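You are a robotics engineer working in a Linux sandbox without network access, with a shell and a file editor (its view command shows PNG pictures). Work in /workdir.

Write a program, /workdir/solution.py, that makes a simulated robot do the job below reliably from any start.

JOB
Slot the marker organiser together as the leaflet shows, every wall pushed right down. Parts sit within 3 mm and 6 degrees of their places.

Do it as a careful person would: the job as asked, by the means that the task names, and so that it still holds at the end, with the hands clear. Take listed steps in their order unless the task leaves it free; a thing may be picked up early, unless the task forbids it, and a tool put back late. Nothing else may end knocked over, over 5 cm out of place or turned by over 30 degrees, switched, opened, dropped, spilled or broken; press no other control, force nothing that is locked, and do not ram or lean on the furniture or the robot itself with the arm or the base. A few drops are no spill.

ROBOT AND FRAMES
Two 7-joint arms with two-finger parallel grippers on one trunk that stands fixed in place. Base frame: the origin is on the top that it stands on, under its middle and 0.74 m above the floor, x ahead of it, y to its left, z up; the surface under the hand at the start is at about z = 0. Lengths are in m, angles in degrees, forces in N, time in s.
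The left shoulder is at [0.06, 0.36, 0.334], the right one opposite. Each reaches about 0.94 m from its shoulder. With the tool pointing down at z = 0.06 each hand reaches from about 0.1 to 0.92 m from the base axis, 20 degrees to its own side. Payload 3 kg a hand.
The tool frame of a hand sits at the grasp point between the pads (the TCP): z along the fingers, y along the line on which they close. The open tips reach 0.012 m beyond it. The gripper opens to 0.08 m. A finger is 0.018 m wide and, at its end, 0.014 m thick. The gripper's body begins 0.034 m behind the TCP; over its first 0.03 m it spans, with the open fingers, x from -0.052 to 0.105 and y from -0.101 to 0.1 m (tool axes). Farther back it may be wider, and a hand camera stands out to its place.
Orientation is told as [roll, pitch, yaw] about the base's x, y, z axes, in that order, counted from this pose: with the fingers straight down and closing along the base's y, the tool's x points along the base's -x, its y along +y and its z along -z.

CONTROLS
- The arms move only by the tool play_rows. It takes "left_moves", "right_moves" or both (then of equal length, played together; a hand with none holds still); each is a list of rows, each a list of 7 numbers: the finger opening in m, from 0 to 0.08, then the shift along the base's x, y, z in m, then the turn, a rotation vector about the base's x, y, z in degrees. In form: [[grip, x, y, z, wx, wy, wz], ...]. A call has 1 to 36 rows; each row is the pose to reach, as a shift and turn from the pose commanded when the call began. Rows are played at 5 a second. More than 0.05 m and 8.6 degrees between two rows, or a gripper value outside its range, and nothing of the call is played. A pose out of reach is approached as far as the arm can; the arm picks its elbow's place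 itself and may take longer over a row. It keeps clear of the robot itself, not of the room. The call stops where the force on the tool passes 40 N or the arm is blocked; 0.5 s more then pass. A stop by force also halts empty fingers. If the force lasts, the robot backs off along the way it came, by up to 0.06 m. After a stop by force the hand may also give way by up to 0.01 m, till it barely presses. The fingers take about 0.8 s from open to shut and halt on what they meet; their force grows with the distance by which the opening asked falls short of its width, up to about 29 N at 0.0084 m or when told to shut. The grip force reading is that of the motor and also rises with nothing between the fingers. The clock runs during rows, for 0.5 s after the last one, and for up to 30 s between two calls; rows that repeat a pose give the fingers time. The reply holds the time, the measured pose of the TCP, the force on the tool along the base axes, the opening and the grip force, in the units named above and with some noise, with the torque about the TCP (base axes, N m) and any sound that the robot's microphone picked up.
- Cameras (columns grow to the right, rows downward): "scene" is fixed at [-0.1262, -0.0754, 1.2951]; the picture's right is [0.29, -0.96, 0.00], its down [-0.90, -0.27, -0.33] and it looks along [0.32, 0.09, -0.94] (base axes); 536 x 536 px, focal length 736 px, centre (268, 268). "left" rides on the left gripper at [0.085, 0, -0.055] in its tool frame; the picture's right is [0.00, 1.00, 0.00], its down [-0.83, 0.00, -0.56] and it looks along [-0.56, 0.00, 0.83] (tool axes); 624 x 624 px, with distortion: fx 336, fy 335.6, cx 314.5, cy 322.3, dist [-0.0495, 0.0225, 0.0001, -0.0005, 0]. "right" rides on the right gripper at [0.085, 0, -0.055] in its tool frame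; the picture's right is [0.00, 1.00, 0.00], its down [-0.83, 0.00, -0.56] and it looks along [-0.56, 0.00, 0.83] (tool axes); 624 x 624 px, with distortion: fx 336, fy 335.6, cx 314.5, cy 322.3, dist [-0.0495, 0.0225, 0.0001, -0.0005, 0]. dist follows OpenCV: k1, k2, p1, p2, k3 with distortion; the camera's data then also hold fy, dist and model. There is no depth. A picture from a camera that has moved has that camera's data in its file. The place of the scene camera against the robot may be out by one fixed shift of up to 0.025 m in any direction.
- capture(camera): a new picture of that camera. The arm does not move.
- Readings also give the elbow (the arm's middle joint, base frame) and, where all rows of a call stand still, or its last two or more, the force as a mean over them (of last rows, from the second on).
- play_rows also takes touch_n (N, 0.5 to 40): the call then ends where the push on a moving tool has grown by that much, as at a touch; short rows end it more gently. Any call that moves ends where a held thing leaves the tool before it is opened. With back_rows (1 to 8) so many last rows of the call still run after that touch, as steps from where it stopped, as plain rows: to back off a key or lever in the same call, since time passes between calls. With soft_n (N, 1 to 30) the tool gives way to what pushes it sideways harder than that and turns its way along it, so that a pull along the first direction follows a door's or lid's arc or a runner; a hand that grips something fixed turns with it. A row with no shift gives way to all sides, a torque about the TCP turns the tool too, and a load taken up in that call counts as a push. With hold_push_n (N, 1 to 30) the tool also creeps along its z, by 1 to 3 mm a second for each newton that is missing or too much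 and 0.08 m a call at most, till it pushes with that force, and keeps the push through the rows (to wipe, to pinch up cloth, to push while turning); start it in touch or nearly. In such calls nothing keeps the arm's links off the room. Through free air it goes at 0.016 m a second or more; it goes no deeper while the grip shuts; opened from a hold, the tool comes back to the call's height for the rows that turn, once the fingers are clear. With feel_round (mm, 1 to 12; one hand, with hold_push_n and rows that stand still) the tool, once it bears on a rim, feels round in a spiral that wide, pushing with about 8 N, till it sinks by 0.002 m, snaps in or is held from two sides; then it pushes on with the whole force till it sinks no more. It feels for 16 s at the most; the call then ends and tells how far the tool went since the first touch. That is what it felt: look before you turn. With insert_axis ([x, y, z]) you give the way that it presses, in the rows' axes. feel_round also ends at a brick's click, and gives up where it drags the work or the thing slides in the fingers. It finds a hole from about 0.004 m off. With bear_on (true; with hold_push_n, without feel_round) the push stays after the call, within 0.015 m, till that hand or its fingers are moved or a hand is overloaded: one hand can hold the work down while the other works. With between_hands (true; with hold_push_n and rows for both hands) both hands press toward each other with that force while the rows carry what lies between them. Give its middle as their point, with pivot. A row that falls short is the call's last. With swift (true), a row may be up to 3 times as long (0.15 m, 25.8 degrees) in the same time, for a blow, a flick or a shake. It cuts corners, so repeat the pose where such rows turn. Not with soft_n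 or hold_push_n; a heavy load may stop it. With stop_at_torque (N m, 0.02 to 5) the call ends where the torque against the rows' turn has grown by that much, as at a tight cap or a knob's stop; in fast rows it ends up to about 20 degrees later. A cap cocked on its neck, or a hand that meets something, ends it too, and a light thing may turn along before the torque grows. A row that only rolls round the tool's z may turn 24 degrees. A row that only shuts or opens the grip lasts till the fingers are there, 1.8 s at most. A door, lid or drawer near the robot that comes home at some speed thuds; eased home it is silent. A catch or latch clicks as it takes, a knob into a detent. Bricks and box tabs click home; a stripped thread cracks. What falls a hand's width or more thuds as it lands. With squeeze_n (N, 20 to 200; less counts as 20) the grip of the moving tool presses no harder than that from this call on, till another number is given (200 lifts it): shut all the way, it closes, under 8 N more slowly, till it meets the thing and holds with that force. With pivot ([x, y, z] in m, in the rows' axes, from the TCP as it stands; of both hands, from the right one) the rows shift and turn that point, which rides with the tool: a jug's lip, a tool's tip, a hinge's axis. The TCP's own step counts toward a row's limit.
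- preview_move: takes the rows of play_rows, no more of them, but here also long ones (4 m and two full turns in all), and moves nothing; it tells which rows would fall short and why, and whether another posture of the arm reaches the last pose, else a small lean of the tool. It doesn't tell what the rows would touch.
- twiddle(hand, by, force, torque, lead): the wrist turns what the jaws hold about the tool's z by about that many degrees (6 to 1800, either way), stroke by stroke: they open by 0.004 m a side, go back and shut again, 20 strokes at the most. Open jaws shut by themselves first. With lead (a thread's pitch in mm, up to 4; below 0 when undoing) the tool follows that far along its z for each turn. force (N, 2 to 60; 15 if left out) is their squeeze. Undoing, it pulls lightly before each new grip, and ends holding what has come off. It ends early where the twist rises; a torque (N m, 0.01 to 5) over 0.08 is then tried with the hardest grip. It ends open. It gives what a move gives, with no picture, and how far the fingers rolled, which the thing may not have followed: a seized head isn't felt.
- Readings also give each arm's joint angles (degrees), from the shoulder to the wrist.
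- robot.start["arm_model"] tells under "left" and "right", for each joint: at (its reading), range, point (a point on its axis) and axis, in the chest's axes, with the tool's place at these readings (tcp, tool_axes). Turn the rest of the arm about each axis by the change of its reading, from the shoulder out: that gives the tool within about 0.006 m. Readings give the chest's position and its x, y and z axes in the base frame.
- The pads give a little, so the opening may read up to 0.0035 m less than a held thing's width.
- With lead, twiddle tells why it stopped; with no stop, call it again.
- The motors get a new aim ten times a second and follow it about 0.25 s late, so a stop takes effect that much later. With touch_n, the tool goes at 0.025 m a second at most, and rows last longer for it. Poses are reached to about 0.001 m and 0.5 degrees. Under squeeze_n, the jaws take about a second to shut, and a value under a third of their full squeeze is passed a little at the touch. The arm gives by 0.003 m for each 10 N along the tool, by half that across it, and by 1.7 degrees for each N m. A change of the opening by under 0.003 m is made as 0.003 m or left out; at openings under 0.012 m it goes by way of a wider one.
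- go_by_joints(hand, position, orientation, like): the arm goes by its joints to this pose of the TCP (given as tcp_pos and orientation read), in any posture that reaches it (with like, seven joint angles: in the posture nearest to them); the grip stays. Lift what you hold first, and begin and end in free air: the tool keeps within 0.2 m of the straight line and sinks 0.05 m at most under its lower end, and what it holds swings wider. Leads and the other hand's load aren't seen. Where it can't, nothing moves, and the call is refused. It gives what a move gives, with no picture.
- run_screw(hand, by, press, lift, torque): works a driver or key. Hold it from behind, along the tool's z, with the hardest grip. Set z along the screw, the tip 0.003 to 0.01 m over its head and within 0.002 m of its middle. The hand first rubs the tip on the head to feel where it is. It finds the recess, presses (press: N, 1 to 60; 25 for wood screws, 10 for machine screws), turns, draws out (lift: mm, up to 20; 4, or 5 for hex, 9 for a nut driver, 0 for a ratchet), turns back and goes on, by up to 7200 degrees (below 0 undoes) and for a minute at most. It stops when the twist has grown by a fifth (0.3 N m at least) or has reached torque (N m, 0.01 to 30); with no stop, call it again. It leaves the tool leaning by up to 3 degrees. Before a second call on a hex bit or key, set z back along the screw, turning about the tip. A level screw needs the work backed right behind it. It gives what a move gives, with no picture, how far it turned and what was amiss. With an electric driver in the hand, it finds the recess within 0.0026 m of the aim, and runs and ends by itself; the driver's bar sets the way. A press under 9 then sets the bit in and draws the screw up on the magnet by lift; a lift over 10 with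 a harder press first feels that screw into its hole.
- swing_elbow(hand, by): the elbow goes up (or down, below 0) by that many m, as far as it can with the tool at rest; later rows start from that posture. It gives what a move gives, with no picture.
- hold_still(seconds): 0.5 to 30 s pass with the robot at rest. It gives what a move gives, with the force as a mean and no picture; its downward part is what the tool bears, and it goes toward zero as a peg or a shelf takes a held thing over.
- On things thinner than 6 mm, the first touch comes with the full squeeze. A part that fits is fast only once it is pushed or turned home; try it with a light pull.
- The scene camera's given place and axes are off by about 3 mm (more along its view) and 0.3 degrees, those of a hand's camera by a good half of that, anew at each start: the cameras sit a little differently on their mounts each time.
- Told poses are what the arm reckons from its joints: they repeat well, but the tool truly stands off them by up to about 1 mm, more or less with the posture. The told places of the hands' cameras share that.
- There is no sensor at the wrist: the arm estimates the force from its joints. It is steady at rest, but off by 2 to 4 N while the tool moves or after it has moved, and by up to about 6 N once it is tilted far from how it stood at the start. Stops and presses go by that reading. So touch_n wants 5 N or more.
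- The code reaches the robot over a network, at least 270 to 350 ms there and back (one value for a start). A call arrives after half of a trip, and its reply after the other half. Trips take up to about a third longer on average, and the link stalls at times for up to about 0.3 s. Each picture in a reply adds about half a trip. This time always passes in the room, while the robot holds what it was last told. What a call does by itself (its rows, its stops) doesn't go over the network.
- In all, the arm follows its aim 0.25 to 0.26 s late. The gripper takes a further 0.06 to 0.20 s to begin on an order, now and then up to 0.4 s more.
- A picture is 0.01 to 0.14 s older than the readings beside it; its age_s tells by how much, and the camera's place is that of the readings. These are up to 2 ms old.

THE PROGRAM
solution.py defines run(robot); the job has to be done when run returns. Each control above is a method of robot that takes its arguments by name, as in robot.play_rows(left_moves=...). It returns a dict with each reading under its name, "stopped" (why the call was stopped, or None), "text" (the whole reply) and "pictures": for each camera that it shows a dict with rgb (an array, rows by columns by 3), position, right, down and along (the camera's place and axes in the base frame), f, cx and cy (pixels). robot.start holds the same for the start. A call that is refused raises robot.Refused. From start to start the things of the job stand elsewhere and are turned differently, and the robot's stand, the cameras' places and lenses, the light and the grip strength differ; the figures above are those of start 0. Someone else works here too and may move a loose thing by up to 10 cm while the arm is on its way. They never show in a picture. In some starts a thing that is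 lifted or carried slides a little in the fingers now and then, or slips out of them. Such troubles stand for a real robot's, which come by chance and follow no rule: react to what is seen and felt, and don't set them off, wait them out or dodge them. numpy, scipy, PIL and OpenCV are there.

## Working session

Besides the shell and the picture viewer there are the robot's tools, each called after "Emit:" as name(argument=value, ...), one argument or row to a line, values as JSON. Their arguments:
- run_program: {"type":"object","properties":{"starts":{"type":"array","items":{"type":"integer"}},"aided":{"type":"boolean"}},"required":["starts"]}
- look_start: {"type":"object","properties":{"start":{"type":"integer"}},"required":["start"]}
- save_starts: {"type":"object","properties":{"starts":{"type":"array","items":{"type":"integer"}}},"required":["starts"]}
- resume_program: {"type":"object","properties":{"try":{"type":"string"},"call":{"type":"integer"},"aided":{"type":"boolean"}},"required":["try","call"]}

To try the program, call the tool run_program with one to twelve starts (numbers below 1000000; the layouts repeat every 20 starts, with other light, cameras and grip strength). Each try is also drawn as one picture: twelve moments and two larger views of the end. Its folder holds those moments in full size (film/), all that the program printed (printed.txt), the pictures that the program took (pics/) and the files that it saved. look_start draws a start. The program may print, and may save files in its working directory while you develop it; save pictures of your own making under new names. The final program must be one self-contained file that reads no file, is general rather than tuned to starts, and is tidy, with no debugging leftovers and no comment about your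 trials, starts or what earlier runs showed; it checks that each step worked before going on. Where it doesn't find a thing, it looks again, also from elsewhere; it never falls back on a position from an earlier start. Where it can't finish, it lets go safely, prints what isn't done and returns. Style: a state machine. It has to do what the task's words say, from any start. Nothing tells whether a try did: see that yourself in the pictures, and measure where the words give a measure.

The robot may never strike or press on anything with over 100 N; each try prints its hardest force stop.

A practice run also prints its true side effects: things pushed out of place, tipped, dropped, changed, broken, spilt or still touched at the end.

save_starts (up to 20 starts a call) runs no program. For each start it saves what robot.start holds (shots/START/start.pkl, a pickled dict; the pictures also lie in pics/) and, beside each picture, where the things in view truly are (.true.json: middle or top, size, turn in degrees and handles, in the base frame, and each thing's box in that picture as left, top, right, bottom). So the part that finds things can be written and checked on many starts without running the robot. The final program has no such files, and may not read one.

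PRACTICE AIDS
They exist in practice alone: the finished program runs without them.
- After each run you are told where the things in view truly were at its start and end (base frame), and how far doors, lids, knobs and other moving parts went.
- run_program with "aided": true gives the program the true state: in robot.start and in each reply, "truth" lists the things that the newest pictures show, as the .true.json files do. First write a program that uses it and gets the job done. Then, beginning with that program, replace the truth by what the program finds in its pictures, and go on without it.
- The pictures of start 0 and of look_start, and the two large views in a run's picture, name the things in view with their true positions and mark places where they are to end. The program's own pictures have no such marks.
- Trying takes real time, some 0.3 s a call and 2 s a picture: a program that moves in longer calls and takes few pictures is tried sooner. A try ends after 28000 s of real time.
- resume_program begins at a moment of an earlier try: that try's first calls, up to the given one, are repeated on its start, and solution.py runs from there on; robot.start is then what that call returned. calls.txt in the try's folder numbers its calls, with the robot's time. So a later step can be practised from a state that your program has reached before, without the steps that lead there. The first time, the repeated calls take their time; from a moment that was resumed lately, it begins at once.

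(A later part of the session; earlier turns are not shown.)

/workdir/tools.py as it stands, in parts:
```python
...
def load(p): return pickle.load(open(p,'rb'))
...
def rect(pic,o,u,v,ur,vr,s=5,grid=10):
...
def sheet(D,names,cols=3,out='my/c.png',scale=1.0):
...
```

View /workdir/my/c.png

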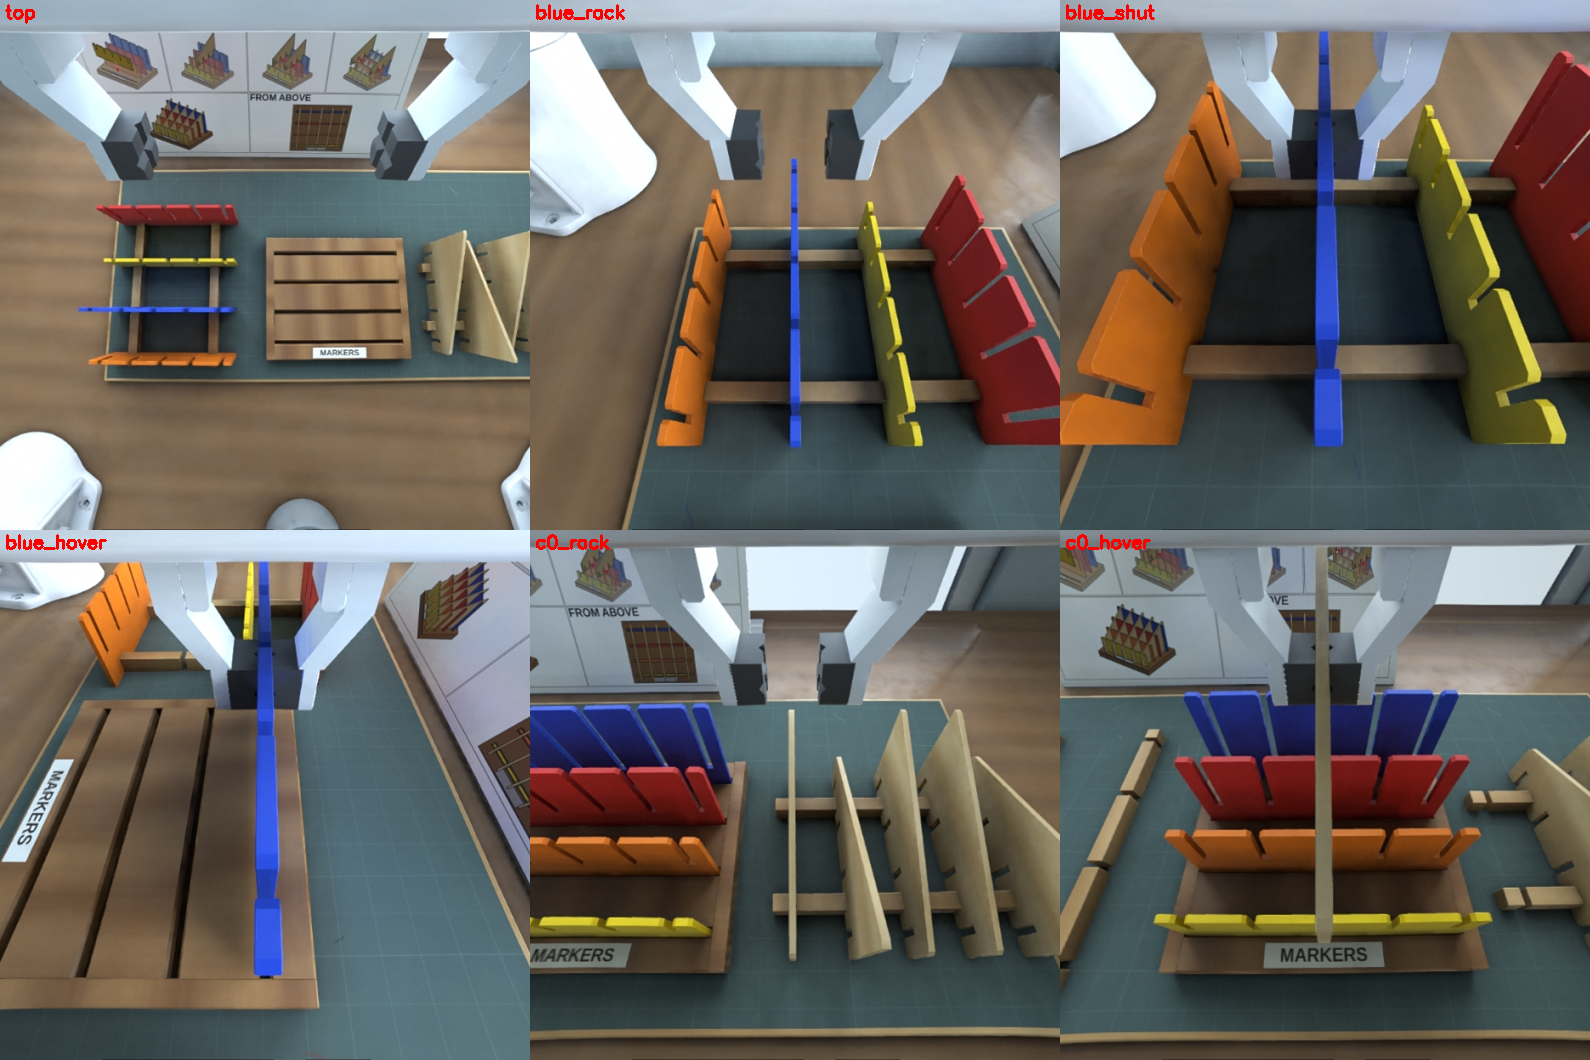

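```bash
cd /workdir; for s in 0 2; do echo == $s; cut -c1-260 runs/012_start$s/printed.txt | head -40; done; head -30 runs/012_start0/calls.txt | cut -c1-250; python3 -c "
import pickle
d=pickle.load(open('shots/0/start.pkl','rb'))
print(d.keys()); print(d['arm_model']['right'])"
```

```text
== 0
blue r 0 [-0 0 -35 t0 w4.0] [1 0 -35 t0 w4.0] [0 0 -35 t0 w4.0] True [np.float64(0.3)] [0.021, 0.112]
red LOST at lift ['[0 -0 -27 t0 w4.0]', '[19 -42 -160 t102 w0.0]']  {'name': 'red long wall', 'centre': [0.415, 0.291, 0.019], 'size': [0.17, 0.004, 0.077], 'yaw': -89.0, 'tilt': 102, 'foot_top_z': [0.009, 0.029]}
fallen {'name': 'red long wall', 'centre': [0.415, 0.291, 0.019], 'size': [0.17, 0.004, 0.077], 'yaw': -89.0, 'tilt': 102, 'foot_top_z': [0.009, 0.029]}
== 2
blue r 0 [-0 0 -35 t0 w4.0] [0 0 -35 t0 w4.0] [-0 0 -36 t0 w4.0] True [np.float64(-0.2)] [0.021, 0.112]
red r 0 [0 -0 -28 t0 w4.0] [1 -0 -28 t0 w4.0] [1 0 -28 t0 w4.0] True [np.float64(-0.2)] [0.021, 0.098]
orange r 0 [0 0 -27 t0 w3.6] [0 -1 -27 t0 w3.6] [0 0 -27 t0 w3.6] True [np.float64(-1.1)] [0.021, 0.084]
yellow r 0 [0 0 -20 t0 w3.6] [0 1 -20 t0 w3.6] [-0 0 -20 t0 w3.6] True [np.float64(-0.3)] [0.021, 0.07]
c0 [0 -0 -11 t0 w4.0] [-1 -0 -10 t0 w4.0] [0 -0 -10 t0 w4.0] True [np.float64(18.0), np.float64(5.7), np.float64(-5.8)] [0.03, 0.118]
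c1 [0 0 -13 t0 w4.0] [-1 0 -12 t0 w4.0] [-2 -0 -13 t0 w4.0] True [np.float64(32.0), np.float64(18.8), np.float64(17.8), np.float64(7.9), np.float64(0.2)] [0.049, 0.136]
  MOVED c2 grooved organiser base [0.313, 0.0, 0.019] -90.0 [0.306, 0.0, 0.019] -90.0
l STOP 210.6 [0.3142, -0.2184, 0.1276] e [0. 0. 0.] [-0.1, 0.5, 0.1] F [1.0, 0.0, -0.5] w 0.0 stopped in row 4 (left hand): the held thing left the tool; the commanded pose is now the measured one 
c2 LOST at lift ['[1 0 -11 t0 w4.0]', '[-1 0 -76 t0 w0.0]'] {'name': 'sloping cross wall', 'centre': [0.313, -0.218, 0.052], 'size': [0.15, 0.004, 0.087], 'yaw': 0.0, 'tilt': 0, 'foot_top_z': [0.009, 0.096]}
  MOVED c2 [ 0.315 -0.218  0.052] [0.313, -0.218, 0.052] 0.0
l STOP 219.8 [0.3128, -0.2174, 0.1417] e [0. 0. 0.] [0.1, 0.0, 0.1] F [-0.4, 0.3, 0.3] w 0.0 stopped in row 5 (left hand): the held thing left the tool; the commanded pose is now the measured one 
c2 LOST at lift ['[-0 0 -11 t0 w4.0]', '[-4 -21 -82 t28 w0.0]'] {'name': 'sloping cross wall', 'centre': [0.309, -0.238, 0.06], 'size': [0.15, 0.004, 0.087], 'yaw': 0.0, 'tilt': 28, 'foot_top_z': [0.021, 0.099]}
  MOVED c2 [ 0.313 -0.218  0.052] [0.309, -0.238, 0.06] 0.0
fallen {'name': 'sloping cross wall', 'centre': [0.309, -0.238, 0.06], 'size': [0.15, 0.004, 0.087], 'yaw': 0.0, 'tilt': 28, 'foot_top_z': [0.021, 0.099]}
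1 1.1 s play_rows
2 3.5 s play_rows
3 4.5 s play_rows
4 6.1 s play_rows
5 9.1 s play_rows
6 9.4 s capture
7 12.8 s play_rows
8 13.1 s capture
9 15.2 s play_rows
10 16.6 s play_rows
11 18.0 s play_rows
12 18.4 s capture
13 20.6 s play_rows
14 20.9 s capture
15 23.4 s play_rows
16 23.7 s capture
17 25.3 s play_rows
18 27.3 s play_rows
19 27.6 s capture
20 30.2 s play_rows
21 31.4 s play_rows
22 33.0 s play_rows
23 33.3 s capture
24 35.5 s play_rows
25 35.8 s capture
26 37.2 s play_rows
27 38.6 s play_rows
28 40.0 s play_rows
29 40.3 s capture
30 42.5 s play_rows
dict_keys(['stopped', 'text', 'clock', 'left_tcp_pos', 'left_orientation', 'left_force', 'left_moment', 'left_gripper_width', 'left_grasp_force', 'left_joint angles', 'left_elbow', 'right_tcp_pos', 'right_orientation', 'right_force', 'right_moment', 'right_gripper_width', 'right_grasp_force', 'right_joint angles', 'right_elbow', 'chest position', 'chest axes', 'pictures', 'arm_model'])
{'at': [13.49, -8.85, 4.71, 125.16, 0.79, 63.69, 17.77], 'range': [[-164.0, 164.0], [-99.0, 99.0], [-164.0, 164.0], [6.0, 174.0], [-164.0, 164.0], [-33.0, 179.0], [-209.0, 119.0]], 'point': [[0.06, -0.36, 0.0], [0.06, -0.36, 0.0], [0.0127, -0.3713, 0.3123], [0.0902, -0.3458, 0.3249], [0.4524, -0.2284, 0.2285], [0.4524, -0.2284, 0.2285], [0.5361, -0.2016, 0.1214]], 'axis': [[0.0, 0.0, 1.0], [-0.2332, 0.9724, 0.0], [-0.1496, -0.0359, 0.9881], [-0.3113, 0.9502, -0.0126], [0.8534, 0.2737, -0.4437], [-0.3055, 0.9522, -0.0002], [-0.0004, -0.0004, -1.0]], 'slides': [False, False, False, False, False, False, False], 'tcp': [0.5361, -0.2016, 0.0214], 'tool_axes': [[-1.0, -0.0003, 0.0004], [-0.0003, 1.0, -0.0004], [-0.0004, -0.0004, -1.0]]}
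```

```bash
cd /workdir; ls runs/003_start6 runs/004_start4 runs/005_start4 | tr '\n' ' '; python3 -c "
from tools import *
sheet('runs/004_start4',['g0','g1','red0','blue0','cross0','cross1'],cols=3,scale=0.85)"
```

```text
runs/003_start6: base0.pkl base1.pkl calls.txt cr0.pkl cr1.pkl film film.png leaf0.pkl leaf1.pkl leaf2.pkl leaf3.pkl leaf4.pkl leaf5.pkl leaf6.pkl leaf7.pkl leaf8.pkl pics printed.txt rack0.pkl rack1.pkl solution.py  runs/004_start4: blue0.pkl calls.txt cross0.pkl cross1.pkl f30.pkl f4.pkl f80.pkl film film.png g0.pkl g1.pkl g2.pkl g3.pkl h0.pkl other.pkl pics printed.txt red0.pkl solution.py  runs/005_start4: blue_done.pkl blue_down.pkl blue_hover.pkl blue_open.pkl blue_rack.pkl blue_shut.pkl blue_up.pkl c0_done.pkl c0_down.pkl c0_hover.pkl c0_mid.pkl c0_open.pkl c0_rack.pkl c0_shut.pkl c0_up.pkl c1_done.pkl c1_down.pkl c1_hover.pkl c1_mid.pkl c1_open.pkl c1_rack.pkl c1_shut.pkl c1_up.pkl c2_done.pkl c2_down.pkl c2_hover.pkl c2_mid.pkl c2_open.pkl c2_rack.pkl c2_shut.pkl c2_up.pkl c3_done.pkl c3_down.pkl c3_hover.pkl c3_mid.pkl c3_open.pkl c3_rack.pkl c3_shut.pkl c3_up.pkl c4_done.pkl c4_down.pkl c4_hover.pkl c4_mid.pkl c4_open.pkl c4_rack.pkl c4_shut.pkl c4_up.pkl calls.txt film film.png orange_done.pkl orange_down.pkl orange_hover.pkl orange_open.pkl orange_rack.pkl orange_shut.pkl orange_up.pkl pics printed.txt red_done.pkl red_down.pkl red_hover.pkl red_open.pkl red_rack.pkl red_shut.pkl red_up.pkl solution.py top.pkl yellow_done.pkl yellow_down.pkl yellow_hover.pkl yellow_open.pkl yellow_rack.pkl yellow_shut.pkl yellow_up.pkl 
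```

View /workdir/my/c.png

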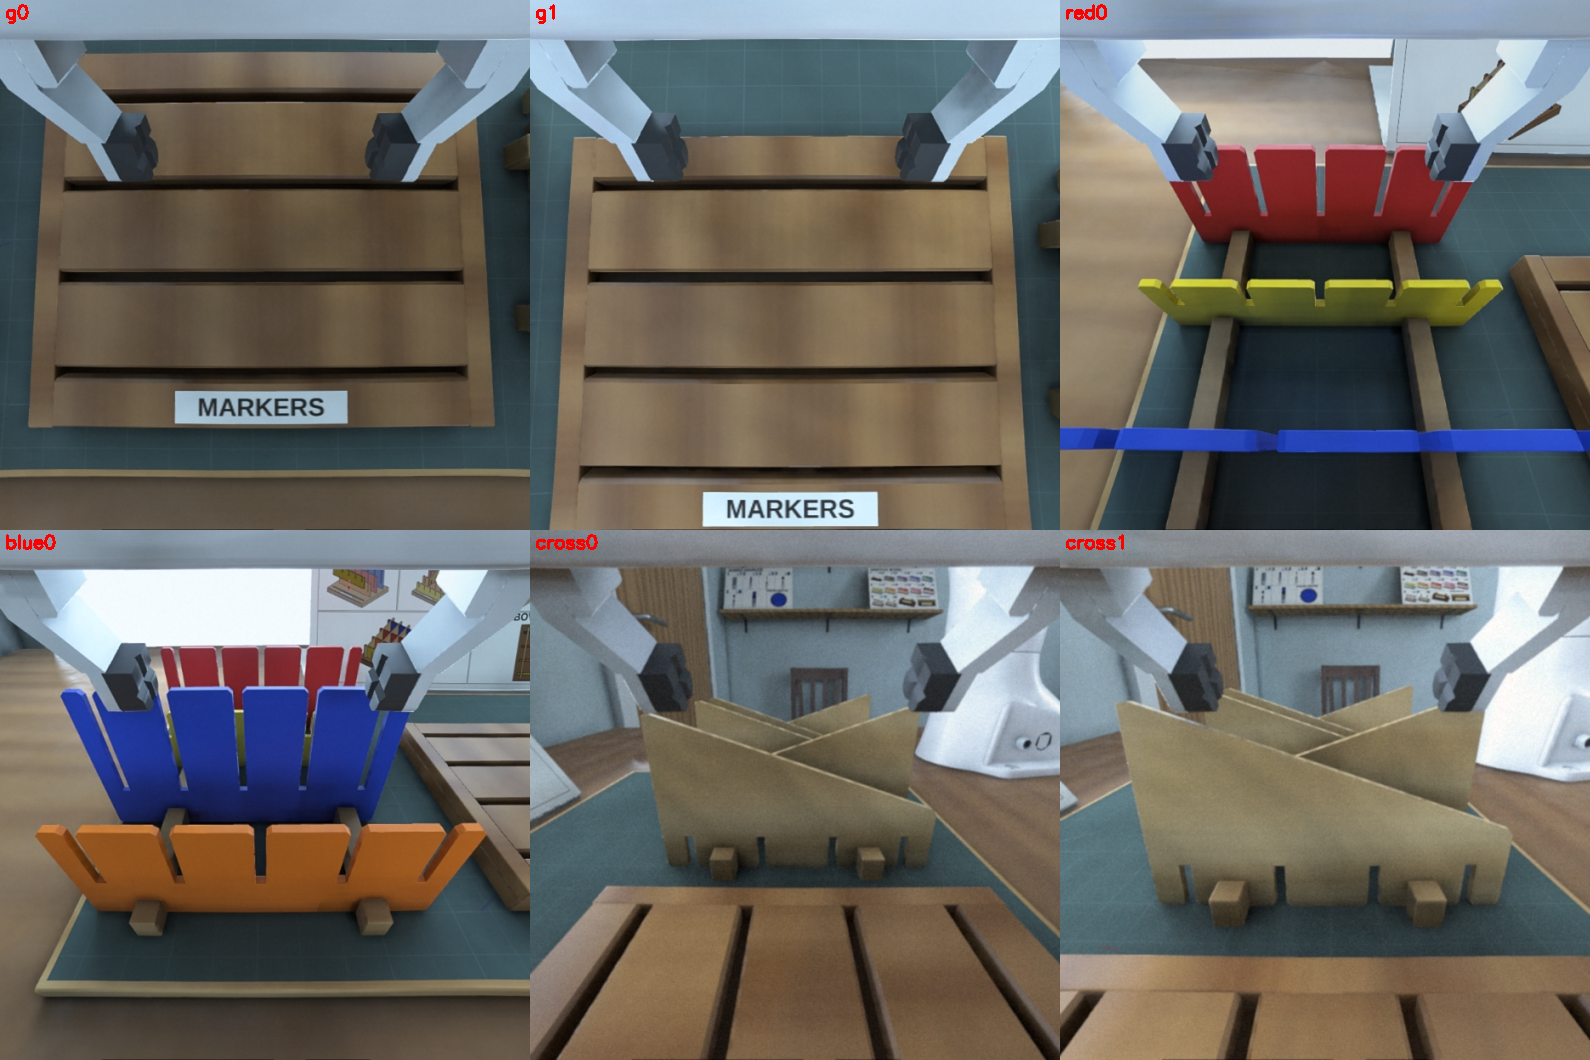

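```bash
cd /workdir; ls runs/006_start4 runs/007_start4 runs/008_start4 runs/010_start0 runs/011_start5| tr '\n' ' '; python3 -c "
from tools import *
sheet('runs/004_start4',['other','h0','f30'],cols=3,scale=0.85)"
```

```text
runs/006_start4: c0.pkl calls.txt film film.png pics printed.txt solution.py  runs/007_start4: calls.txt film film.png l1.pkl l2.pkl l3.pkl l4.pkl l5.pkl pics printed.txt s0.pkl s1.pkl s2.pkl s3.pkl s4.pkl s5.pkl solution.py  runs/008_start4: a.pkl b.pkl c.pkl calls.txt film film.png pics printed.txt solution.py  runs/010_start0: calls.txt film film.png pics printed.txt solution.py  runs/011_start5: calls.txt film film.png pics printed.txt solution.py 
```

View /workdir/my/c.png

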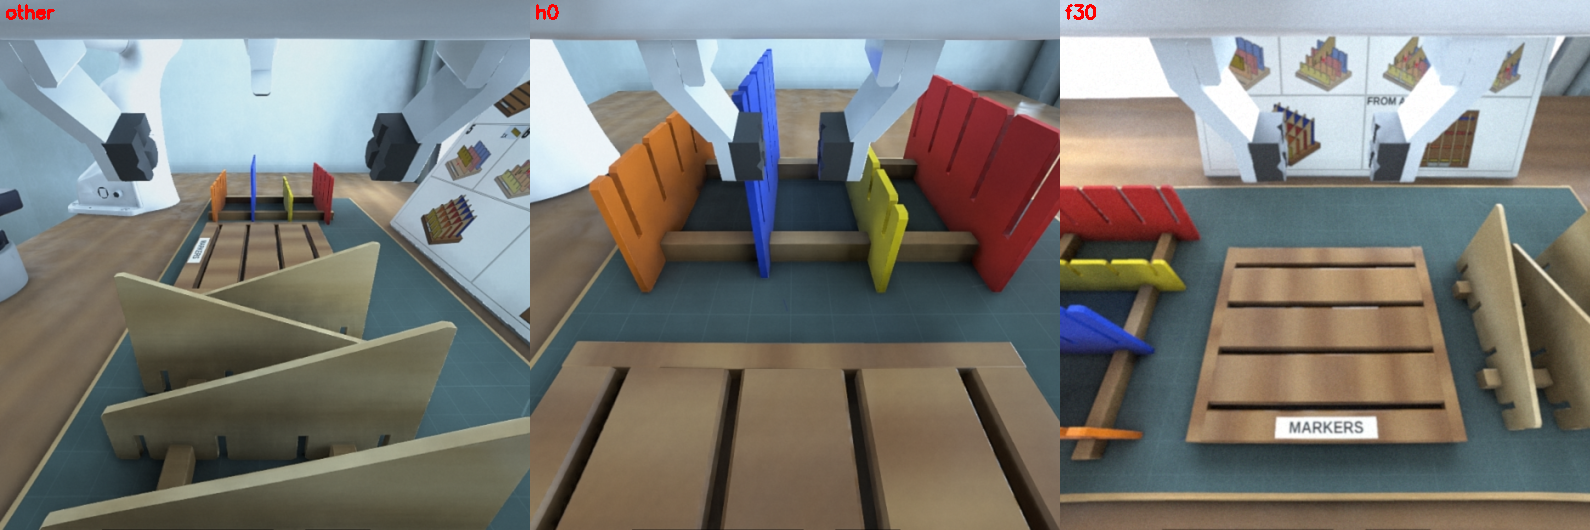

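```bash
mkdir -p /workdir/src /workdir/my; cd /workdir; cat > src/a_geo.py <<'EOF'
import cv2
import numpy as np
from scipy.spatial.transform import Rotation

MM = 0.001
DEG = np.pi / 180
X, Y, Z = np.eye(3)
RNG = np.random.default_rng(0)


def frame(position=(0, 0, 0), roll=0.0, pitch=0.0, yaw=0.0):
    """A 4 x 4 pose from a position and turns about x, y and z in degrees."""
    pose = np.eye(4)
    pose[:3, :3] = Rotation.from_euler("xyz", [roll, pitch, yaw], degrees=True).as_matrix()
    pose[:3, 3] = position
    return pose


def nudge(step):
    """A 4 x 4 pose from a shift and a rotation vector in radians."""
    pose = np.eye(4)
    pose[:3, :3] = Rotation.from_rotvec(step[3:]).as_matrix()
    pose[:3, 3] = step[:3]
    return pose


def between(first, second):
    """The shift and rotation vector from one pose to another, in the first one's axes."""
    pose = inv(first) @ second
    return np.r_[pose[:3, 3], Rotation.from_matrix(pose[:3, :3]).as_rotvec()]


def inv(pose):
    out = np.eye(4)
    out[:3, :3] = pose[:3, :3].T
    out[:3, 3] = -pose[:3, :3].T @ pose[:3, 3]
    return out


def carry(pose, points):
    return np.asarray(points) @ pose[:3, :3].T + pose[:3, 3]


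def unit(vectors):
    return vectors / (np.linalg.norm(vectors, axis=-1, keepdims=True) + 1e-12)


def spread(shift_mm, turn_deg):
    """Standard deviations of a pose: three shifts and three turns."""
    return np.r_[np.ones(3) * shift_mm * MM, np.ones(3) * turn_deg * DEG]


class Prism:
    """A solid whose outline (anticlockwise, in mm) lies in its x-z plane and is drawn out along y."""

    CELL = 0.25 * MM
    RIM = 12 * MM

    def __init__(self, outline, y_from, y_to):
        self.outline = np.array(outline, float) * MM
        (x0, z0), (x1, z1) = self.outline.min(0), self.outline.max(0)
        self.low, self.high = np.array([x0, y_from * MM, z0]), np.array([x1, y_to * MM, z1])
        self.field = None
        if len(outline) > 4:
            size = np.ceil(((self.high - self.low)[[2, 0]] + 2 * self.RIM) / self.CELL).astype(int)
            solid = np.zeros(size, np.uint8)
            corners = (self.outline - [x0, z0] + self.RIM) / self.CELL
            cv2.fillPoly(solid, [np.round(corners * 16).astype(np.int32)], 1, shift=4)
            self.field = self.CELL * (cv2.distanceTransform(1 - solid, cv2.DIST_L2, 5)
                                      - cv2.distanceTransform(solid, cv2.DIST_L2, 5) + 1.0 * solid)
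        self.edges = self.edge_points()

    @classmethod
    def box(cls, xs, ys, zs):
        return cls([(xs[0], zs[0]), (xs[1], zs[0]), (xs[1], zs[1]), (xs[0], zs[1])], *ys)

    def distance(self, points):
        """Roughly how far points are from the solid; below zero inside it."""
        gaps = np.maximum(self.low - points, points - self.high)
        far = np.linalg.norm(np.maximum(gaps, 0), axis=-1) + np.minimum(gaps.max(-1), 0)
        if self.field is None:
            return far
        cell = np.round((points - self.low + self.RIM) / self.CELL).astype(int)
        flat = self.field[np.clip(cell[..., 2], 0, self.field.shape[0] - 1),
                          np.clip(cell[..., 0], 0, self.field.shape[1] - 1)]
        return np.maximum(far, np.where(flat > 0, np.hypot(flat, np.maximum(gaps[..., 1], 0)), flat))

    def blocks(self, points, eye, margin):
        """Which of the points the solid, grown by a margin, hides from the eye."""
        rays = eye - points
        rays = np.where(np.abs(rays) < 1e-9, 1e-9, rays)
        a, b = (self.low - margin - points) / rays, (self.high + margin - points) / rays
        enter, leave = np.maximum(np.minimum(a, b).max(1), 0), np.minimum(np.maximum(a, b).min(1), 1)
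        hit = enter < leave
        if self.field is not None and hit.any():
            share = enter[hit, None] + (leave - enter)[hit, None] * np.linspace(0.03, 0.97, 12)
            probes = points[hit, None] + share[..., None] * rays[hit, None]
            hit[hit] = (self.distance(probes) < margin).any(1)
        return hit

    def edge_points(self, pitch=3 * MM):
        """Rows of point, tangent and the two faces' normals, spread along every convex edge."""
        rows = []

        def add(start, end, first, second):
            length = np.linalg.norm(end - start)
            count = max(1, int(length / pitch))
            if length > 3.5 * MM:
                for share in (np.arange(count) + 1) / (count + 1):
                    rows.append([start + share * (end - start), (end - start) / length, first, second])

        corners = np.insert(self.outline, 1, 0, axis=1)
        sides = unit(np.roll(corners, -1, 0) - corners)
        normals = np.cross(Y, sides)
        for i, corner in enumerate(corners):
            for y, face in ((self.low[1], -Y), (self.high[1], Y)):
                add(corner + y * Y, corners[(i + 1) % len(corners)] + y * Y, normals[i], face)
            if normals[i - 1] @ sides[i] < 0:
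                add(corner + self.low[1] * Y, corner + self.high[1] * Y, normals[i - 1], normals[i])
        return np.array(rows)
EOF
cat > my/t1.py <<'EOF'
import sys; sys.path.insert(0,'/workdir')
from tools import *
d=load('runs/004_start4/cross1.pkl'); T=d['truth']
c=[t for t in T if 'cross' in t['name']]; c.sort(key=lambda t:-t['centre'][1]); print(c[0])
a=rect(d['pic'],[c[0]['centre'][0],c[0]['centre'][1]+0.002,0.009],[1,0,0],[0,0,1],(-85,85),(-5,95),s=8)
d=load('runs/004_start4/blue0.pkl'); T=d['truth']
c=[t for t in T if 'orange' in t['name']][0]
b=rect(d['pic'],[c['centre'][0]-0.002,c['centre'][1],0.009],[0,1,0],[0,0,1],(-90,80),(-5,70),s=8)
cv2.imwrite('my/c.png',np.vstack([a,b]))
EOF
python3 my/t1.py
```

```text
{'name': 'sloping cross wall', 'centre': [0.315, -0.09, 0.052], 'size': [0.15, 0.004, 0.087], 'yaw': 0.0, 'tilt': 3, 'foot_top_z': [0.009, 0.096]}
```

View /workdir/my/c.png

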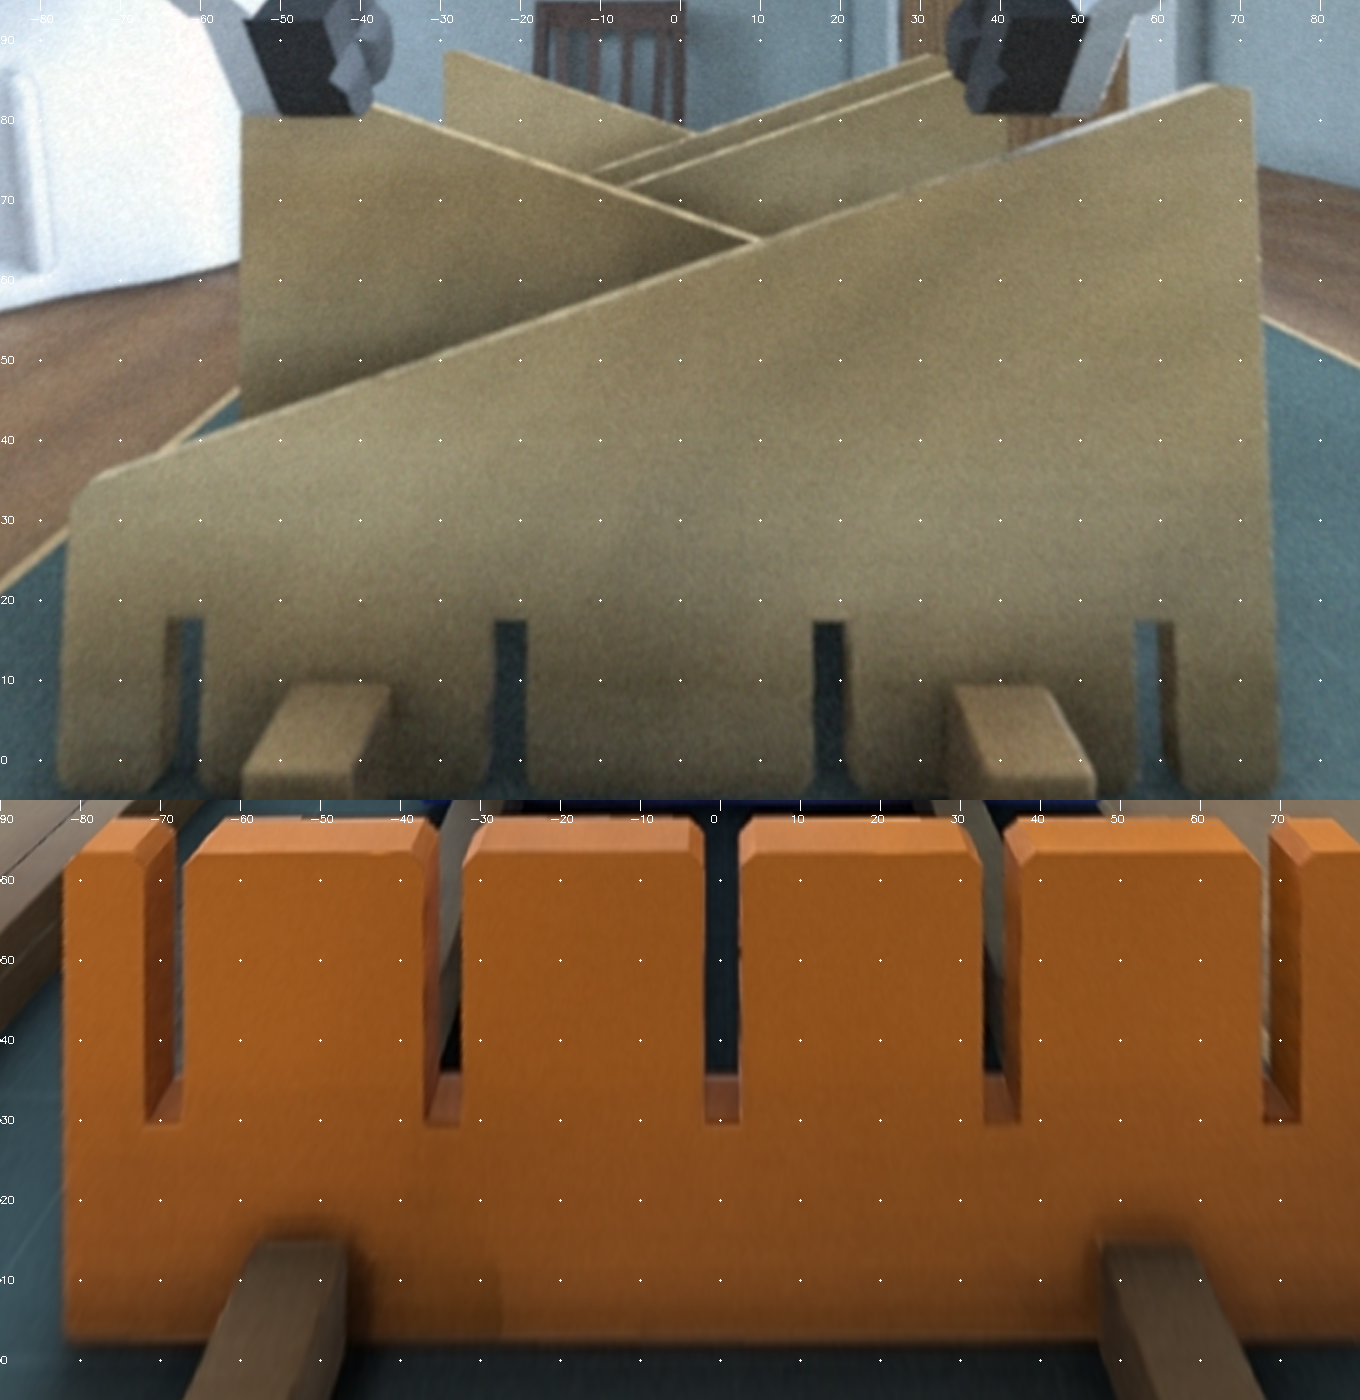

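```bash
cd /workdir; cat > src/b_kit.py <<'EOF'


# ---------------------------------------------------------------- the kit, in mm

GROOVES = {"blue": 60, "red": 20, "orange": -20, "yellow": -60}
HEIGHTS = {"blue": 91, "red": 77, "orange": 63, "yellow": 49}
SLOTS = (0, 36, -36, 72, -72)
BASE_HEIGHT, GROOVE_DEPTH, MAT, RAIL_HEIGHT = 20, 8, 9, 14


def slot(middle, edge, end, lead, half=2.35):
    """The corners of a slot with a chamfered mouth, cut from one edge of an outline."""
    way = np.sign(end - edge)
    side = [(half + lead, edge), (half, edge + way * lead), (half, end)]
    return [(middle - way * x, z) for x, z in side] + [(middle + way * x, z) for x, z in side[::-1]]


def long_wall(height, root=29, half=2.35, end=85):
    top = [corner for x in sorted(SLOTS, reverse=True) for corner in slot(x, height, root, 2, half)]
    return Prism([(-end + 1, 0), (end - 1, 0), (end, 1), (end, height - 1.5), (end - 1.5, height), *top,
                  (-end + 1.5, height), (-end, height - 1.5), (-end, 1)], -2, 2)


def cross_wall(root=21, half=2.35, low=37.5, tall=87, flat=70, end=75):
    foot = [corner for x in sorted(GROOVES.values()) for corner in slot(x, 0, root, 2, half)]
    return Prism([(-end + 1.5, 0), *foot, (end - 1.5, 0), (end, 1.5), (end, tall), (flat, tall),
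                  (-end + 2, low + 0.7), (-end, low - 1.5), (-end, 1.5)], -2, 2)


def base_plate(hx=82, hy=96, label=(-79.5, -66.5, 35)):
    plate = Prism.box((-hx, hx), (-hy, hy), (0, BASE_HEIGHT))
    return plate


def label_sheet(x0=-79.5, x1=-66.5, hy=35):
    return Prism.box((x0, x1), (-hy, hy), (BASE_HEIGHT, BASE_HEIGHT + 0.3))


def hand_solids(opening):
    """Boxes round the fingers, body, wrist and camera of a hand, in its tool frame."""
    gap = opening / MM / 2
    solids = [Prism.box((-32, 32), (-103, 103), (-110, -34)), Prism.box((-52, 52), (-52, 52), (-260, -100))]
    for side in (-1, 1):
        for near, far, xs, zs in ((0, 15, 10, (-10, 12)), (6, 24, 11, (-22, -10)), (8, 30, 12, (-34, -22))):
            solids.append(Prism.box((-xs, xs), sorted((side * (gap + near), side * (gap + far))), zs))
    return solids
EOF
cat > src/c_vis.py <<'EOF'


# ---------------------------------------------------------------- seeing

class Thing:
    """Something with a pose that pictures can correct."""

    def __init__(self, name, pose, shape=None, colour=None):
        self.name, self.pose, self.shape, self.colour = name, pose, shape, colour


class View:
    """One picture of a hand camera."""

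    def __init__(self, picture, mount):
        self.picture, self.mount = picture, mount
        self.told = np.eye(4)
        self.told[:3] = np.transpose([picture[key] for key in ("right", "down", "along", "position")])
        u, _, vt = np.linalg.svd(self.told[:3, :3])
        self.told[:3, :3] = u @ vt
        self.slack = Thing("slack", np.eye(4))
        self.rgb = cv2.GaussianBlur(picture["rgb"].astype(np.float32), (0, 0), 0.6)
        self.screens = []

    @property
    def eye(self):
        return self.told @ self.slack.pose @ self.mount.pose

    def project(self, points):
        """Pixel positions of points; those that are not in the picture are flagged."""
        local = carry(inv(self.eye), points)
        depth = np.maximum(local[..., 2], 1e-3)
        x, y = local[..., 0] / depth, local[..., 1] / depth
        r2 = np.minimum(x * x + y * y, 4)
        k1, k2, p1, p2, k3 = self.picture.get("dist", np.zeros(5))
        radial = 1 + r2 * (k1 + r2 * (k2 + r2 * k3))
        u = self.picture["cx"] + self.picture["f"] * (x * radial + 2 * p1 * x * y + p2 * (r2 + 2 * x * x))
        v = self.picture["cy"] + self.picture.get("fy", self.picture["f"]) * (
            y * radial + p1 * (r2 + 2 * y * y) + 2 * p2 * x * y)
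        rows, columns = self.rgb.shape[:2]
        return np.stack([u, v], -1), (depth > 0.01) & (u > 3) & (u < columns - 4) & (v > 3) & (v < rows - 4)

    def hidden(self, points, things):
        """Which points are hidden by the hands or by the given things."""
        eye = self.eye[:3, 3]
        lifted = points + 1.0 * MM * unit(eye - points)
        hidden = np.zeros(len(points), bool)
        solids = [(pose, shape, 1.5 * MM) for pose, shape in self.screens]
        for pose, shape, margin in solids + [(thing.pose, thing.shape, -0.1 * MM) for thing in things]:
            back = inv(pose)
            hidden |= shape.blocks(carry(back, lifted), carry(back, eye), margin)
        return hidden


def lookup(image, pixels):
    flat = pixels.reshape(len(pixels), -1, 2).astype(np.float32)
    values = cv2.remap(image, flat, None, cv2.INTER_LINEAR, borderMode=cv2.BORDER_REPLICATE)
    return values.reshape(pixels.shape[:-1] + image.shape[2:])


class Outline:
    """The visible edge points of a thing in a view, each with the picture's edges near it."""

    def __init__(self, thing, view, scene, reach):
        self.thing, self.view = thing, view
        edges, turn = thing.shape.edges, thing.pose[:3, :3]
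        points, eye = carry(thing.pose, edges[:, 0]), view.eye
        facing = np.einsum("nkj,nj->nk", edges[:, 2:] @ turn.T, unit(eye[:3, 3] - points))
        keep = view.project(points)[1] & (facing.max(1) > 0) & (facing.min(1) <= 0)
        keep[keep] = ~view.hidden(points[keep], scene)
        self.count = int(keep.sum())
        if not self.count:
            return
        edges, points = edges[keep], points[keep]
        self.local = edges[:, 0]
        self.pixels = view.project(points)[0]
        slopes = np.stack([view.project(points + 1e-5 * axis)[0] - self.pixels for axis in (X, Y, Z)], -1) / 1e-5
        along = np.einsum("nij,nj->ni", slopes, edges[:, 1] @ turn.T)
        tangent = unit(along)
        self.normal = tangent[:, ::-1] * [1, -1]
        gain = np.einsum("ni,nij->nj", self.normal, slopes)
        outward = np.sign((gain * ((edges[:, 2] + edges[:, 3]) @ turn.T)).sum(1) + 1e-12)[:, None]
        self.normal, gain = self.normal * outward, gain * outward
        self.by_thing = np.c_[gain @ turn, np.cross(self.local, gain @ turn)]
        self.by_camera = -np.c_[gain @ eye[:3, :3], np.cross(carry(inv(eye), points), gain @ eye[:3, :3])]
        self.trust = np.clip(np.linalg.norm(along, axis=1) * 3 * MM / 3.0, 0, 1)
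        self.find_edges(tangent, reach)

    def find_edges(self, tangent, reach):
        steps = np.arange(-reach - 3, reach + 3.1, 0.5)
        line = self.pixels[:, None] + steps[:, None] * self.normal[:, None]
        profile = np.mean([lookup(self.view.rgb, line + k * tangent[:, None]) for k in (-1.5, 0, 1.5)], 0)
        slope = (profile[:, 6:-2] - profile[:, 2:-6]) / 2
        inner, outer = profile[:, :-8], profile[:, 8:]
        own = unit(self.thing.colour)
        shade = slope @ own
        strength = np.sqrt(np.maximum((slope ** 2).sum(-1) - 0.85 * shade ** 2, 0))
        before, here, after = strength[:, :-2], strength[:, 1:-1], strength[:, 2:]
        inside, outside = likeness(inner, self.thing.colour), likeness(outer, self.thing.colour)
        weight = (here > before) * (here >= after) * here ** 2 / (here ** 2 + 1.5 ** 2)
        weight *= (inside * (1 - 0.7 * outside))[:, 1:-1]
        place = steps[5:-5] + 0.25 * (before - after) / np.minimum(before - 2 * here + after, -1e-6)
        best = np.argsort(-weight, 1)[:, :4]
        self.offsets = np.take_along_axis(place, best, 1)
        self.weights = np.take_along_axis(weight, best, 1)

    def match(self, shifts, blur):
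        """For shifts along the normals: how well each point meets an edge, and how far off that is."""
        misses = self.offsets - shifts[..., None]
        fits = self.weights * np.exp(-0.5 * (misses / blur) ** 2)
        best = fits.argmax(-1)[..., None]
        return np.take_along_axis(fits, best, -1)[..., 0], np.take_along_axis(misses, best, -1)[..., 0]


def likeness(rgb, colour):
    cosine = unit(rgb + 4) @ unit(colour)
    return np.exp(-(np.arccos(np.clip(cosine, -1, 1)) / 0.3) ** 2)
EOF
cat > dev.py <<'EOF'
import sys,glob,pickle,time
sys.path.insert(0,'/workdir')
for f in sorted(glob.glob('/workdir/src/*.py')): exec(compile(open(f).read(),f,'exec'))
def load(p): return pickle.load(open(p,'rb'))
def draw(view,outlines,out=None,scale=2,crop=None):
    im=cv2.resize(view.picture['rgb'][:,:,::-1],None,fx=scale,fy=scale,interpolation=cv2.INTER_CUBIC)
    for o in outlines:
        if not o.count or o.view is not view: continue
        f,m=o.match(np.zeros(o.count),1.5)
        for p,n,ff,mm in zip(o.pixels,o.normal,f,m):
            q=(p+0.5)*scale-0.5
            cv2.circle(im,tuple(np.round(q*8).astype(int)),10,(0,255,0) if ff>0.25 else (0,0,255),-1,cv2.LINE_AA,3)
    im=np.rot90(im,2).copy()
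    if out: cv2.imwrite(out,im)
    return im
def tool_pose(reply,side):
    return frame(reply[side+'_tcp_pos'],*reply[side+'_orientation'])@np.diag([-1,1,-1,1.])
EOF
cat > my/col.py <<'EOF'
exec(open('/workdir/dev.py').read())
import json
np.set_printoptions(precision=2,suppress=True,linewidth=200)
# colour statistics from the start pictures
for s in (0,1,2,3,7,9):
  for nm,side in (('top','right'),('c0_rack','left')):
    try: d=load(f'runs/012_start{s}/{nm}.pkl')
    except: continue
    v=View(d['pic'],Thing('m',np.eye(4))); T=d['truth']; out=[]
    def col(P):
        uv,ok=v.project(np.array(P)); return np.median(lookup(v.rgb,uv[ok][None])[0],0).astype(int) if ok.any() else None
    b=[t for t in T if 'base' in t['name']][0]['centre']
    print(s,nm,'palm',np.median(v.rgb[600:620,100:500].reshape(-1,3),0).astype(int),'mat',col([[b[0]-0.1,b[1]+y,0.009] for y in np.linspace(-.2,.05,20)]),'base',col([[b[0]-0.04,b[1]+y,0.029] for y in np.linspace(-.09,.08,20)]),'label',col([[b[0]-0.073,b[1]+y,0.029] for y in np.linspace(-.033,.033,40)]),end=' ')
    for n in ('blue','red','orange','yellow'):
        t=[t for t in T if n in t['name']]
        if t: c=t[0]['centre']; print(n,col([[c[0],c[1]+y,t[0]['foot_top_z'][1]-0.006] for y in (-.06,-.05,-.02,-.015,.015,.02,.05)]),end=' ')
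    cs=sorted([t for t in T if 'cross' in t['name']],key=lambda t:-t['centre'][1])
    c=cs[0 if nm=='top' else 2]['centre']; print('cross',col([[c[0]+x,c[1],0.045] for x in np.linspace(-.05,.05,10)]))
EOF
python3 my/col.py
```

```text
0 top palm [140 158 177] mat [54 73 80] base [135 110  82] label [151 165 174] blue [ 61 100 246] red [193  90  98] orange [192 110  41] yellow [178 179  80] cross [144 137 111]
1 top palm [147 149 147] mat [43 52 49] base [92 70 47] label [116 119 117] blue [ 46  68 173] red [126  40  39] orange [141  71  25] yellow [134 120  39] cross [86 75 54]
2 top palm [177 198 221] mat [47 62 66] base [107  88  70] label [138 152 164] blue [ 52  82 211] red [175  67  72] orange [174  99  47] yellow [158 153  61] cross [106  99  78]
2 c0_rack palm [152 165 177] mat [43 57 59] base [47 32 23] label [81 85 78] blue [ 34  56 166] red [153  37  38] orange [186 107  53] yellow [167 157  64] cross [60 54 39]
3 top palm [159 178 192] mat [59 77 81] base [150 120  88] label [175 185 187] blue [ 66 100 242] red [213  85  88] orange [209 121  47] yellow [237 226  82] cross [154 142 110]
3 c0_rack palm [115 123 129] mat [48 63 63] base [48 36 26] label [82 87 80] blue [ 30  40 116] red [137  34  33] orange [220 132  64] yellow [220 207  52] cross [98 88 64]
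7 top palm [113 129 142] mat [39 53 57] base [89 71 53] label [104 116 124] blue [ 32  55 153] red [111  32  33] orange [152  86  34] yellow [128 123  40] cross [81 78 62]
9 top palm [135 157 177] mat [56 78 87] base [127 106  83] label [144 164 175] blue [ 44  72 179] red [112  32  30] orange [188 121  59] yellow [111 113  40] cross [131 129 105]
9 c0_rack palm [134 141 148] mat [51 67 69] base [62 46 31] label [72 75 71] blue [ 34  45 129] red [167  50  52] orange [243 152  80] yellow [229 216  68] cross [92 84 62]
```

```bash
cd /workdir; python3 - <<'EOF'
s=open('src/c_vis.py').read()
s=s[:s.index('def likeness')]
s=s.replace('''class Thing:
''','''PAINTS = {
    "blue": [(40, 58, 165), (60, 82, 185)],
    "red": [(130, 34, 33), (150, 60, 60)],
    "orange": [(145, 72, 25), (160, 90, 42)],
    "yellow": [(135, 120, 33), (150, 135, 52)],
    "birch": [(90, 78, 54), (100, 88, 67)],
    "walnut": [(94, 68, 44), (100, 76, 54)],
    "mat": [(43, 52, 49)],
    "white": [(100, 101, 100), (92, 100, 108)],
}


def balanced(rgb):
    """The picture without its colour cast, judged first by the hand's body and then by the mat."""
    rgb = cv2.GaussianBlur(rgb.astype(np.float32), (0, 0), 0.6)
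    body = np.median(rgb[-24:-4, 100:-100].reshape(-1, 3), 0)
    rgb *= np.clip(body[1] / body * [0.98, 1, 1.03], 0.75, 1.3).astype(np.float32)
    pixels = cv2.blur(rgb, (5, 5))[:-200:4, ::4].reshape(-1, 3)
    mat = pixels[(np.linalg.norm(unit(pixels) - unit(np.array(PAINTS["mat"][0])), axis=1) < 0.07)
                 & (pixels[:, 1] > 30) & (pixels[:, 1] < 110)]
    if len(mat) > 400:
        gain = PAINTS["mat"][0] / np.median(mat / mat[:, 1:2], 0)
        rgb *= (gain / gain[1]).astype(np.float32)
    return rgb


def likeness(rgb, paint):
    """From 0 to 1: how well colours pass for a paint, compared with the other paints."""
    hue = unit(rgb + 1)
    misses = {name: 2 - 2 * (hue @ unit(np.array(shades, np.float32)).T).max(-1) for name, shades in PAINTS.items()}
    return np.exp((np.min(list(misses.values()), 0) - misses[paint]) / (2 * 0.05 ** 2))


class Thing:
''')
s=s.replace('colour=None):\n        self.name, self.pose, self.shape, self.colour = name, pose, shape, colour','paint=None):\n        self.name, self.pose, self.shape, self.paint = name, pose, shape, paint')
s=s.replace('cv2.GaussianBlur(picture["rgb"].astype(np.float32), (0, 0), 0.6)','balanced(picture["rgb"])')
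s=s.replace('own = unit(self.thing.colour)','own = unit(np.array(PAINTS[self.thing.paint][0]))').replace('self.thing.colour','self.thing.paint')
s+='''    def slopes(self, variable):
        """How the points shift along their normals with a step of a pose, or None if they do not."""
        if variable is self.thing or variable is self.thing.host:
            return self.by_thing
        return self.by_camera if variable in (self.view.mount, self.view.slack) else None


def outlines(things, views, scene, reach):
    found = [Outline(thing, view, scene, reach) for thing in things for view in views]
    return [outline for outline in found if outline.count]


def search(variable, lines, sigma):
    """Shift a pose to where the outlines meet most edges, by sampling steps of shrinking size."""
    lines = [line for line in lines if line.slopes(variable) is not None]
    if not lines:
        return
    centres = np.zeros((1, 6))
    for size, count, blur in ((1, 2500, 2.5), (0.25, 1200, 1.5), (0.08, 600, 1.0)):
        steps = centres[np.arange(count) % len(centres)] + RNG.normal(size=(count, 6)) * sigma * size
        steps[:len(centres)] = centres
        score = -0.5 * ((steps / sigma) ** 2).sum(1)
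        for line in lines:
            score += line.table(steps @ line.slopes(variable).T, blur) @ line.trust
        centres = steps[np.argsort(-score)[:12]]
    variable.pose = variable.pose @ nudge(centres[0])


def refine(things, views, scene, priors, reaches=(4, 3)):
    """Least squares on the matched edges. Priors map each free pose to its mean and standard deviations."""
    free = list(priors)
    stiffness = np.concatenate([priors[variable][1] ** -2.0 for variable in free])
    for reach in reaches:
        lines = outlines(things, views, scene, reach)
        slopes = [np.hstack([np.zeros((line.count, 6)) if line.slopes(v) is None else line.slopes(v) for v in free])
                  for line in lines]
        drift = np.concatenate([between(priors[variable][0], variable.pose) for variable in free])
        step = np.zeros(len(drift))
        for blur in reach * np.array([0.6, 0.45, 0.3, 0.25, 0.25]):
            normal, pull = np.diag(stiffness), -stiffness * (drift + step)
            for line, slope in zip(lines, slopes):
                weight, miss = line.match(slope @ step, blur)
                weighted = slope.T * weight * line.trust
                normal, pull = normal + weighted @ slope, pull + weighted @ miss
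            step += np.linalg.solve(normal, pull)
        for i, variable in enumerate(free):
            variable.pose = variable.pose @ nudge(step[6 * i:6 * i + 6])
    doubt = np.sqrt(np.diag(np.linalg.inv(normal)))
    for i, variable in enumerate(free):
        variable.doubt = doubt[6 * i:6 * i + 6]


def support(thing, views, scene):
    """The share of a thing's visible edge points that lie on edges of the pictures, and their number."""
    lines = outlines([thing], views, scene, 3)
    total = sum(line.trust.sum() for line in lines)
    return sum(line.match(np.zeros(line.count), 1.2)[0] @ line.trust for line in lines) / (total + 1e-6), total
'''
s=s.replace('''    def match(self, shifts, blur):''','''    def table(self, shifts, blur):
        """Like match, for many sets of shifts at once, without the distances."""
        grid = np.arange(-self.reach - 6, self.reach + 6.1, 0.5)
        fits = (self.weights[:, None] * np.exp(-0.5 * ((self.offsets[:, None] - grid[:, None]) / blur) ** 2)).max(-1)
        return fits[np.arange(self.count), np.clip(np.round((shifts - grid[0]) * 2), 0, len(grid) - 1).astype(int)]

    def match(self, shifts, blur):''')
s=s.replace('self.thing, self.view = thing, view\n','self.thing, self.view, self.reach = thing, view, reach\n')
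s=s.replace('''        self.name, self.pose, self.shape, self.paint = name, pose, shape, paint
''','''        self.name, self.pose, self.shape, self.paint = name, pose, shape, paint
        self.host = self.doubt = None
''')
s=s.replace('best, -1)[..., 0]\n\n\n    def slopes','best, -1)[..., 0]\n\n    def slopes')
open('src/c_vis.py','w').write(s)
EOF
cat > my/cls.py <<'EOF'
exec(open('/workdir/dev.py').read())
ims=[]
show={'blue':(255,0,0),'red':(0,0,255),'orange':(0,128,255),'yellow':(0,255,255),'birch':(160,255,160),'walnut':(30,60,110),'mat':(90,90,0),'white':(220,220,220)}
for f in sys.argv[1:]:
    d=load(f); v=View(d['pic'],Thing('m',np.eye(4)))
    L=np.stack([likeness(v.rgb,p) for p in PAINTS]); c=np.array([show[p] for p in PAINTS],np.uint8)[L.argmax(0)]
    ims.append(cv2.resize(np.vstack([np.rot90(np.clip(v.rgb[:,:,::-1],0,255).astype(np.uint8),2),np.rot90(c,2)]),None,fx=.6,fy=.6,interpolation=cv2.INTER_AREA))
cv2.imwrite('my/c.png',np.hstack(ims))
EOF
python3 my/cls.py runs/012_start0/top.pkl runs/012_start7/top.pkl runs/012_start2/c1_done.pkl runs/012_start9/c2_hover.pkl runs/004_start4/cross0.pkl; python3 -c "
import pickle;p=pickle.load(open('/workdir/runs/012_start0/top.pkl','rb'))['pic'];print({k:v for k,v in p.items() if k!='rgb'})"
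```

```text
{'position': array([0.306 , 0.0489, 0.4156]), 'right': array([-1.8e-03,  1.0e+00,  6.0e-04]), 'down': array([0.9869, 0.0017, 0.1614]), 'along': array([ 1.614e-01,  9.000e-04, -9.869e-01]), 'f': 336.0, 'cx': 314.5, 'cy': 322.3, 'fy': 335.6, 'dist': array([-0.0495,  0.0225,  0.0001, -0.0005,  0.    ]), 'model': 'radial', 'age_s': 0.041}
```

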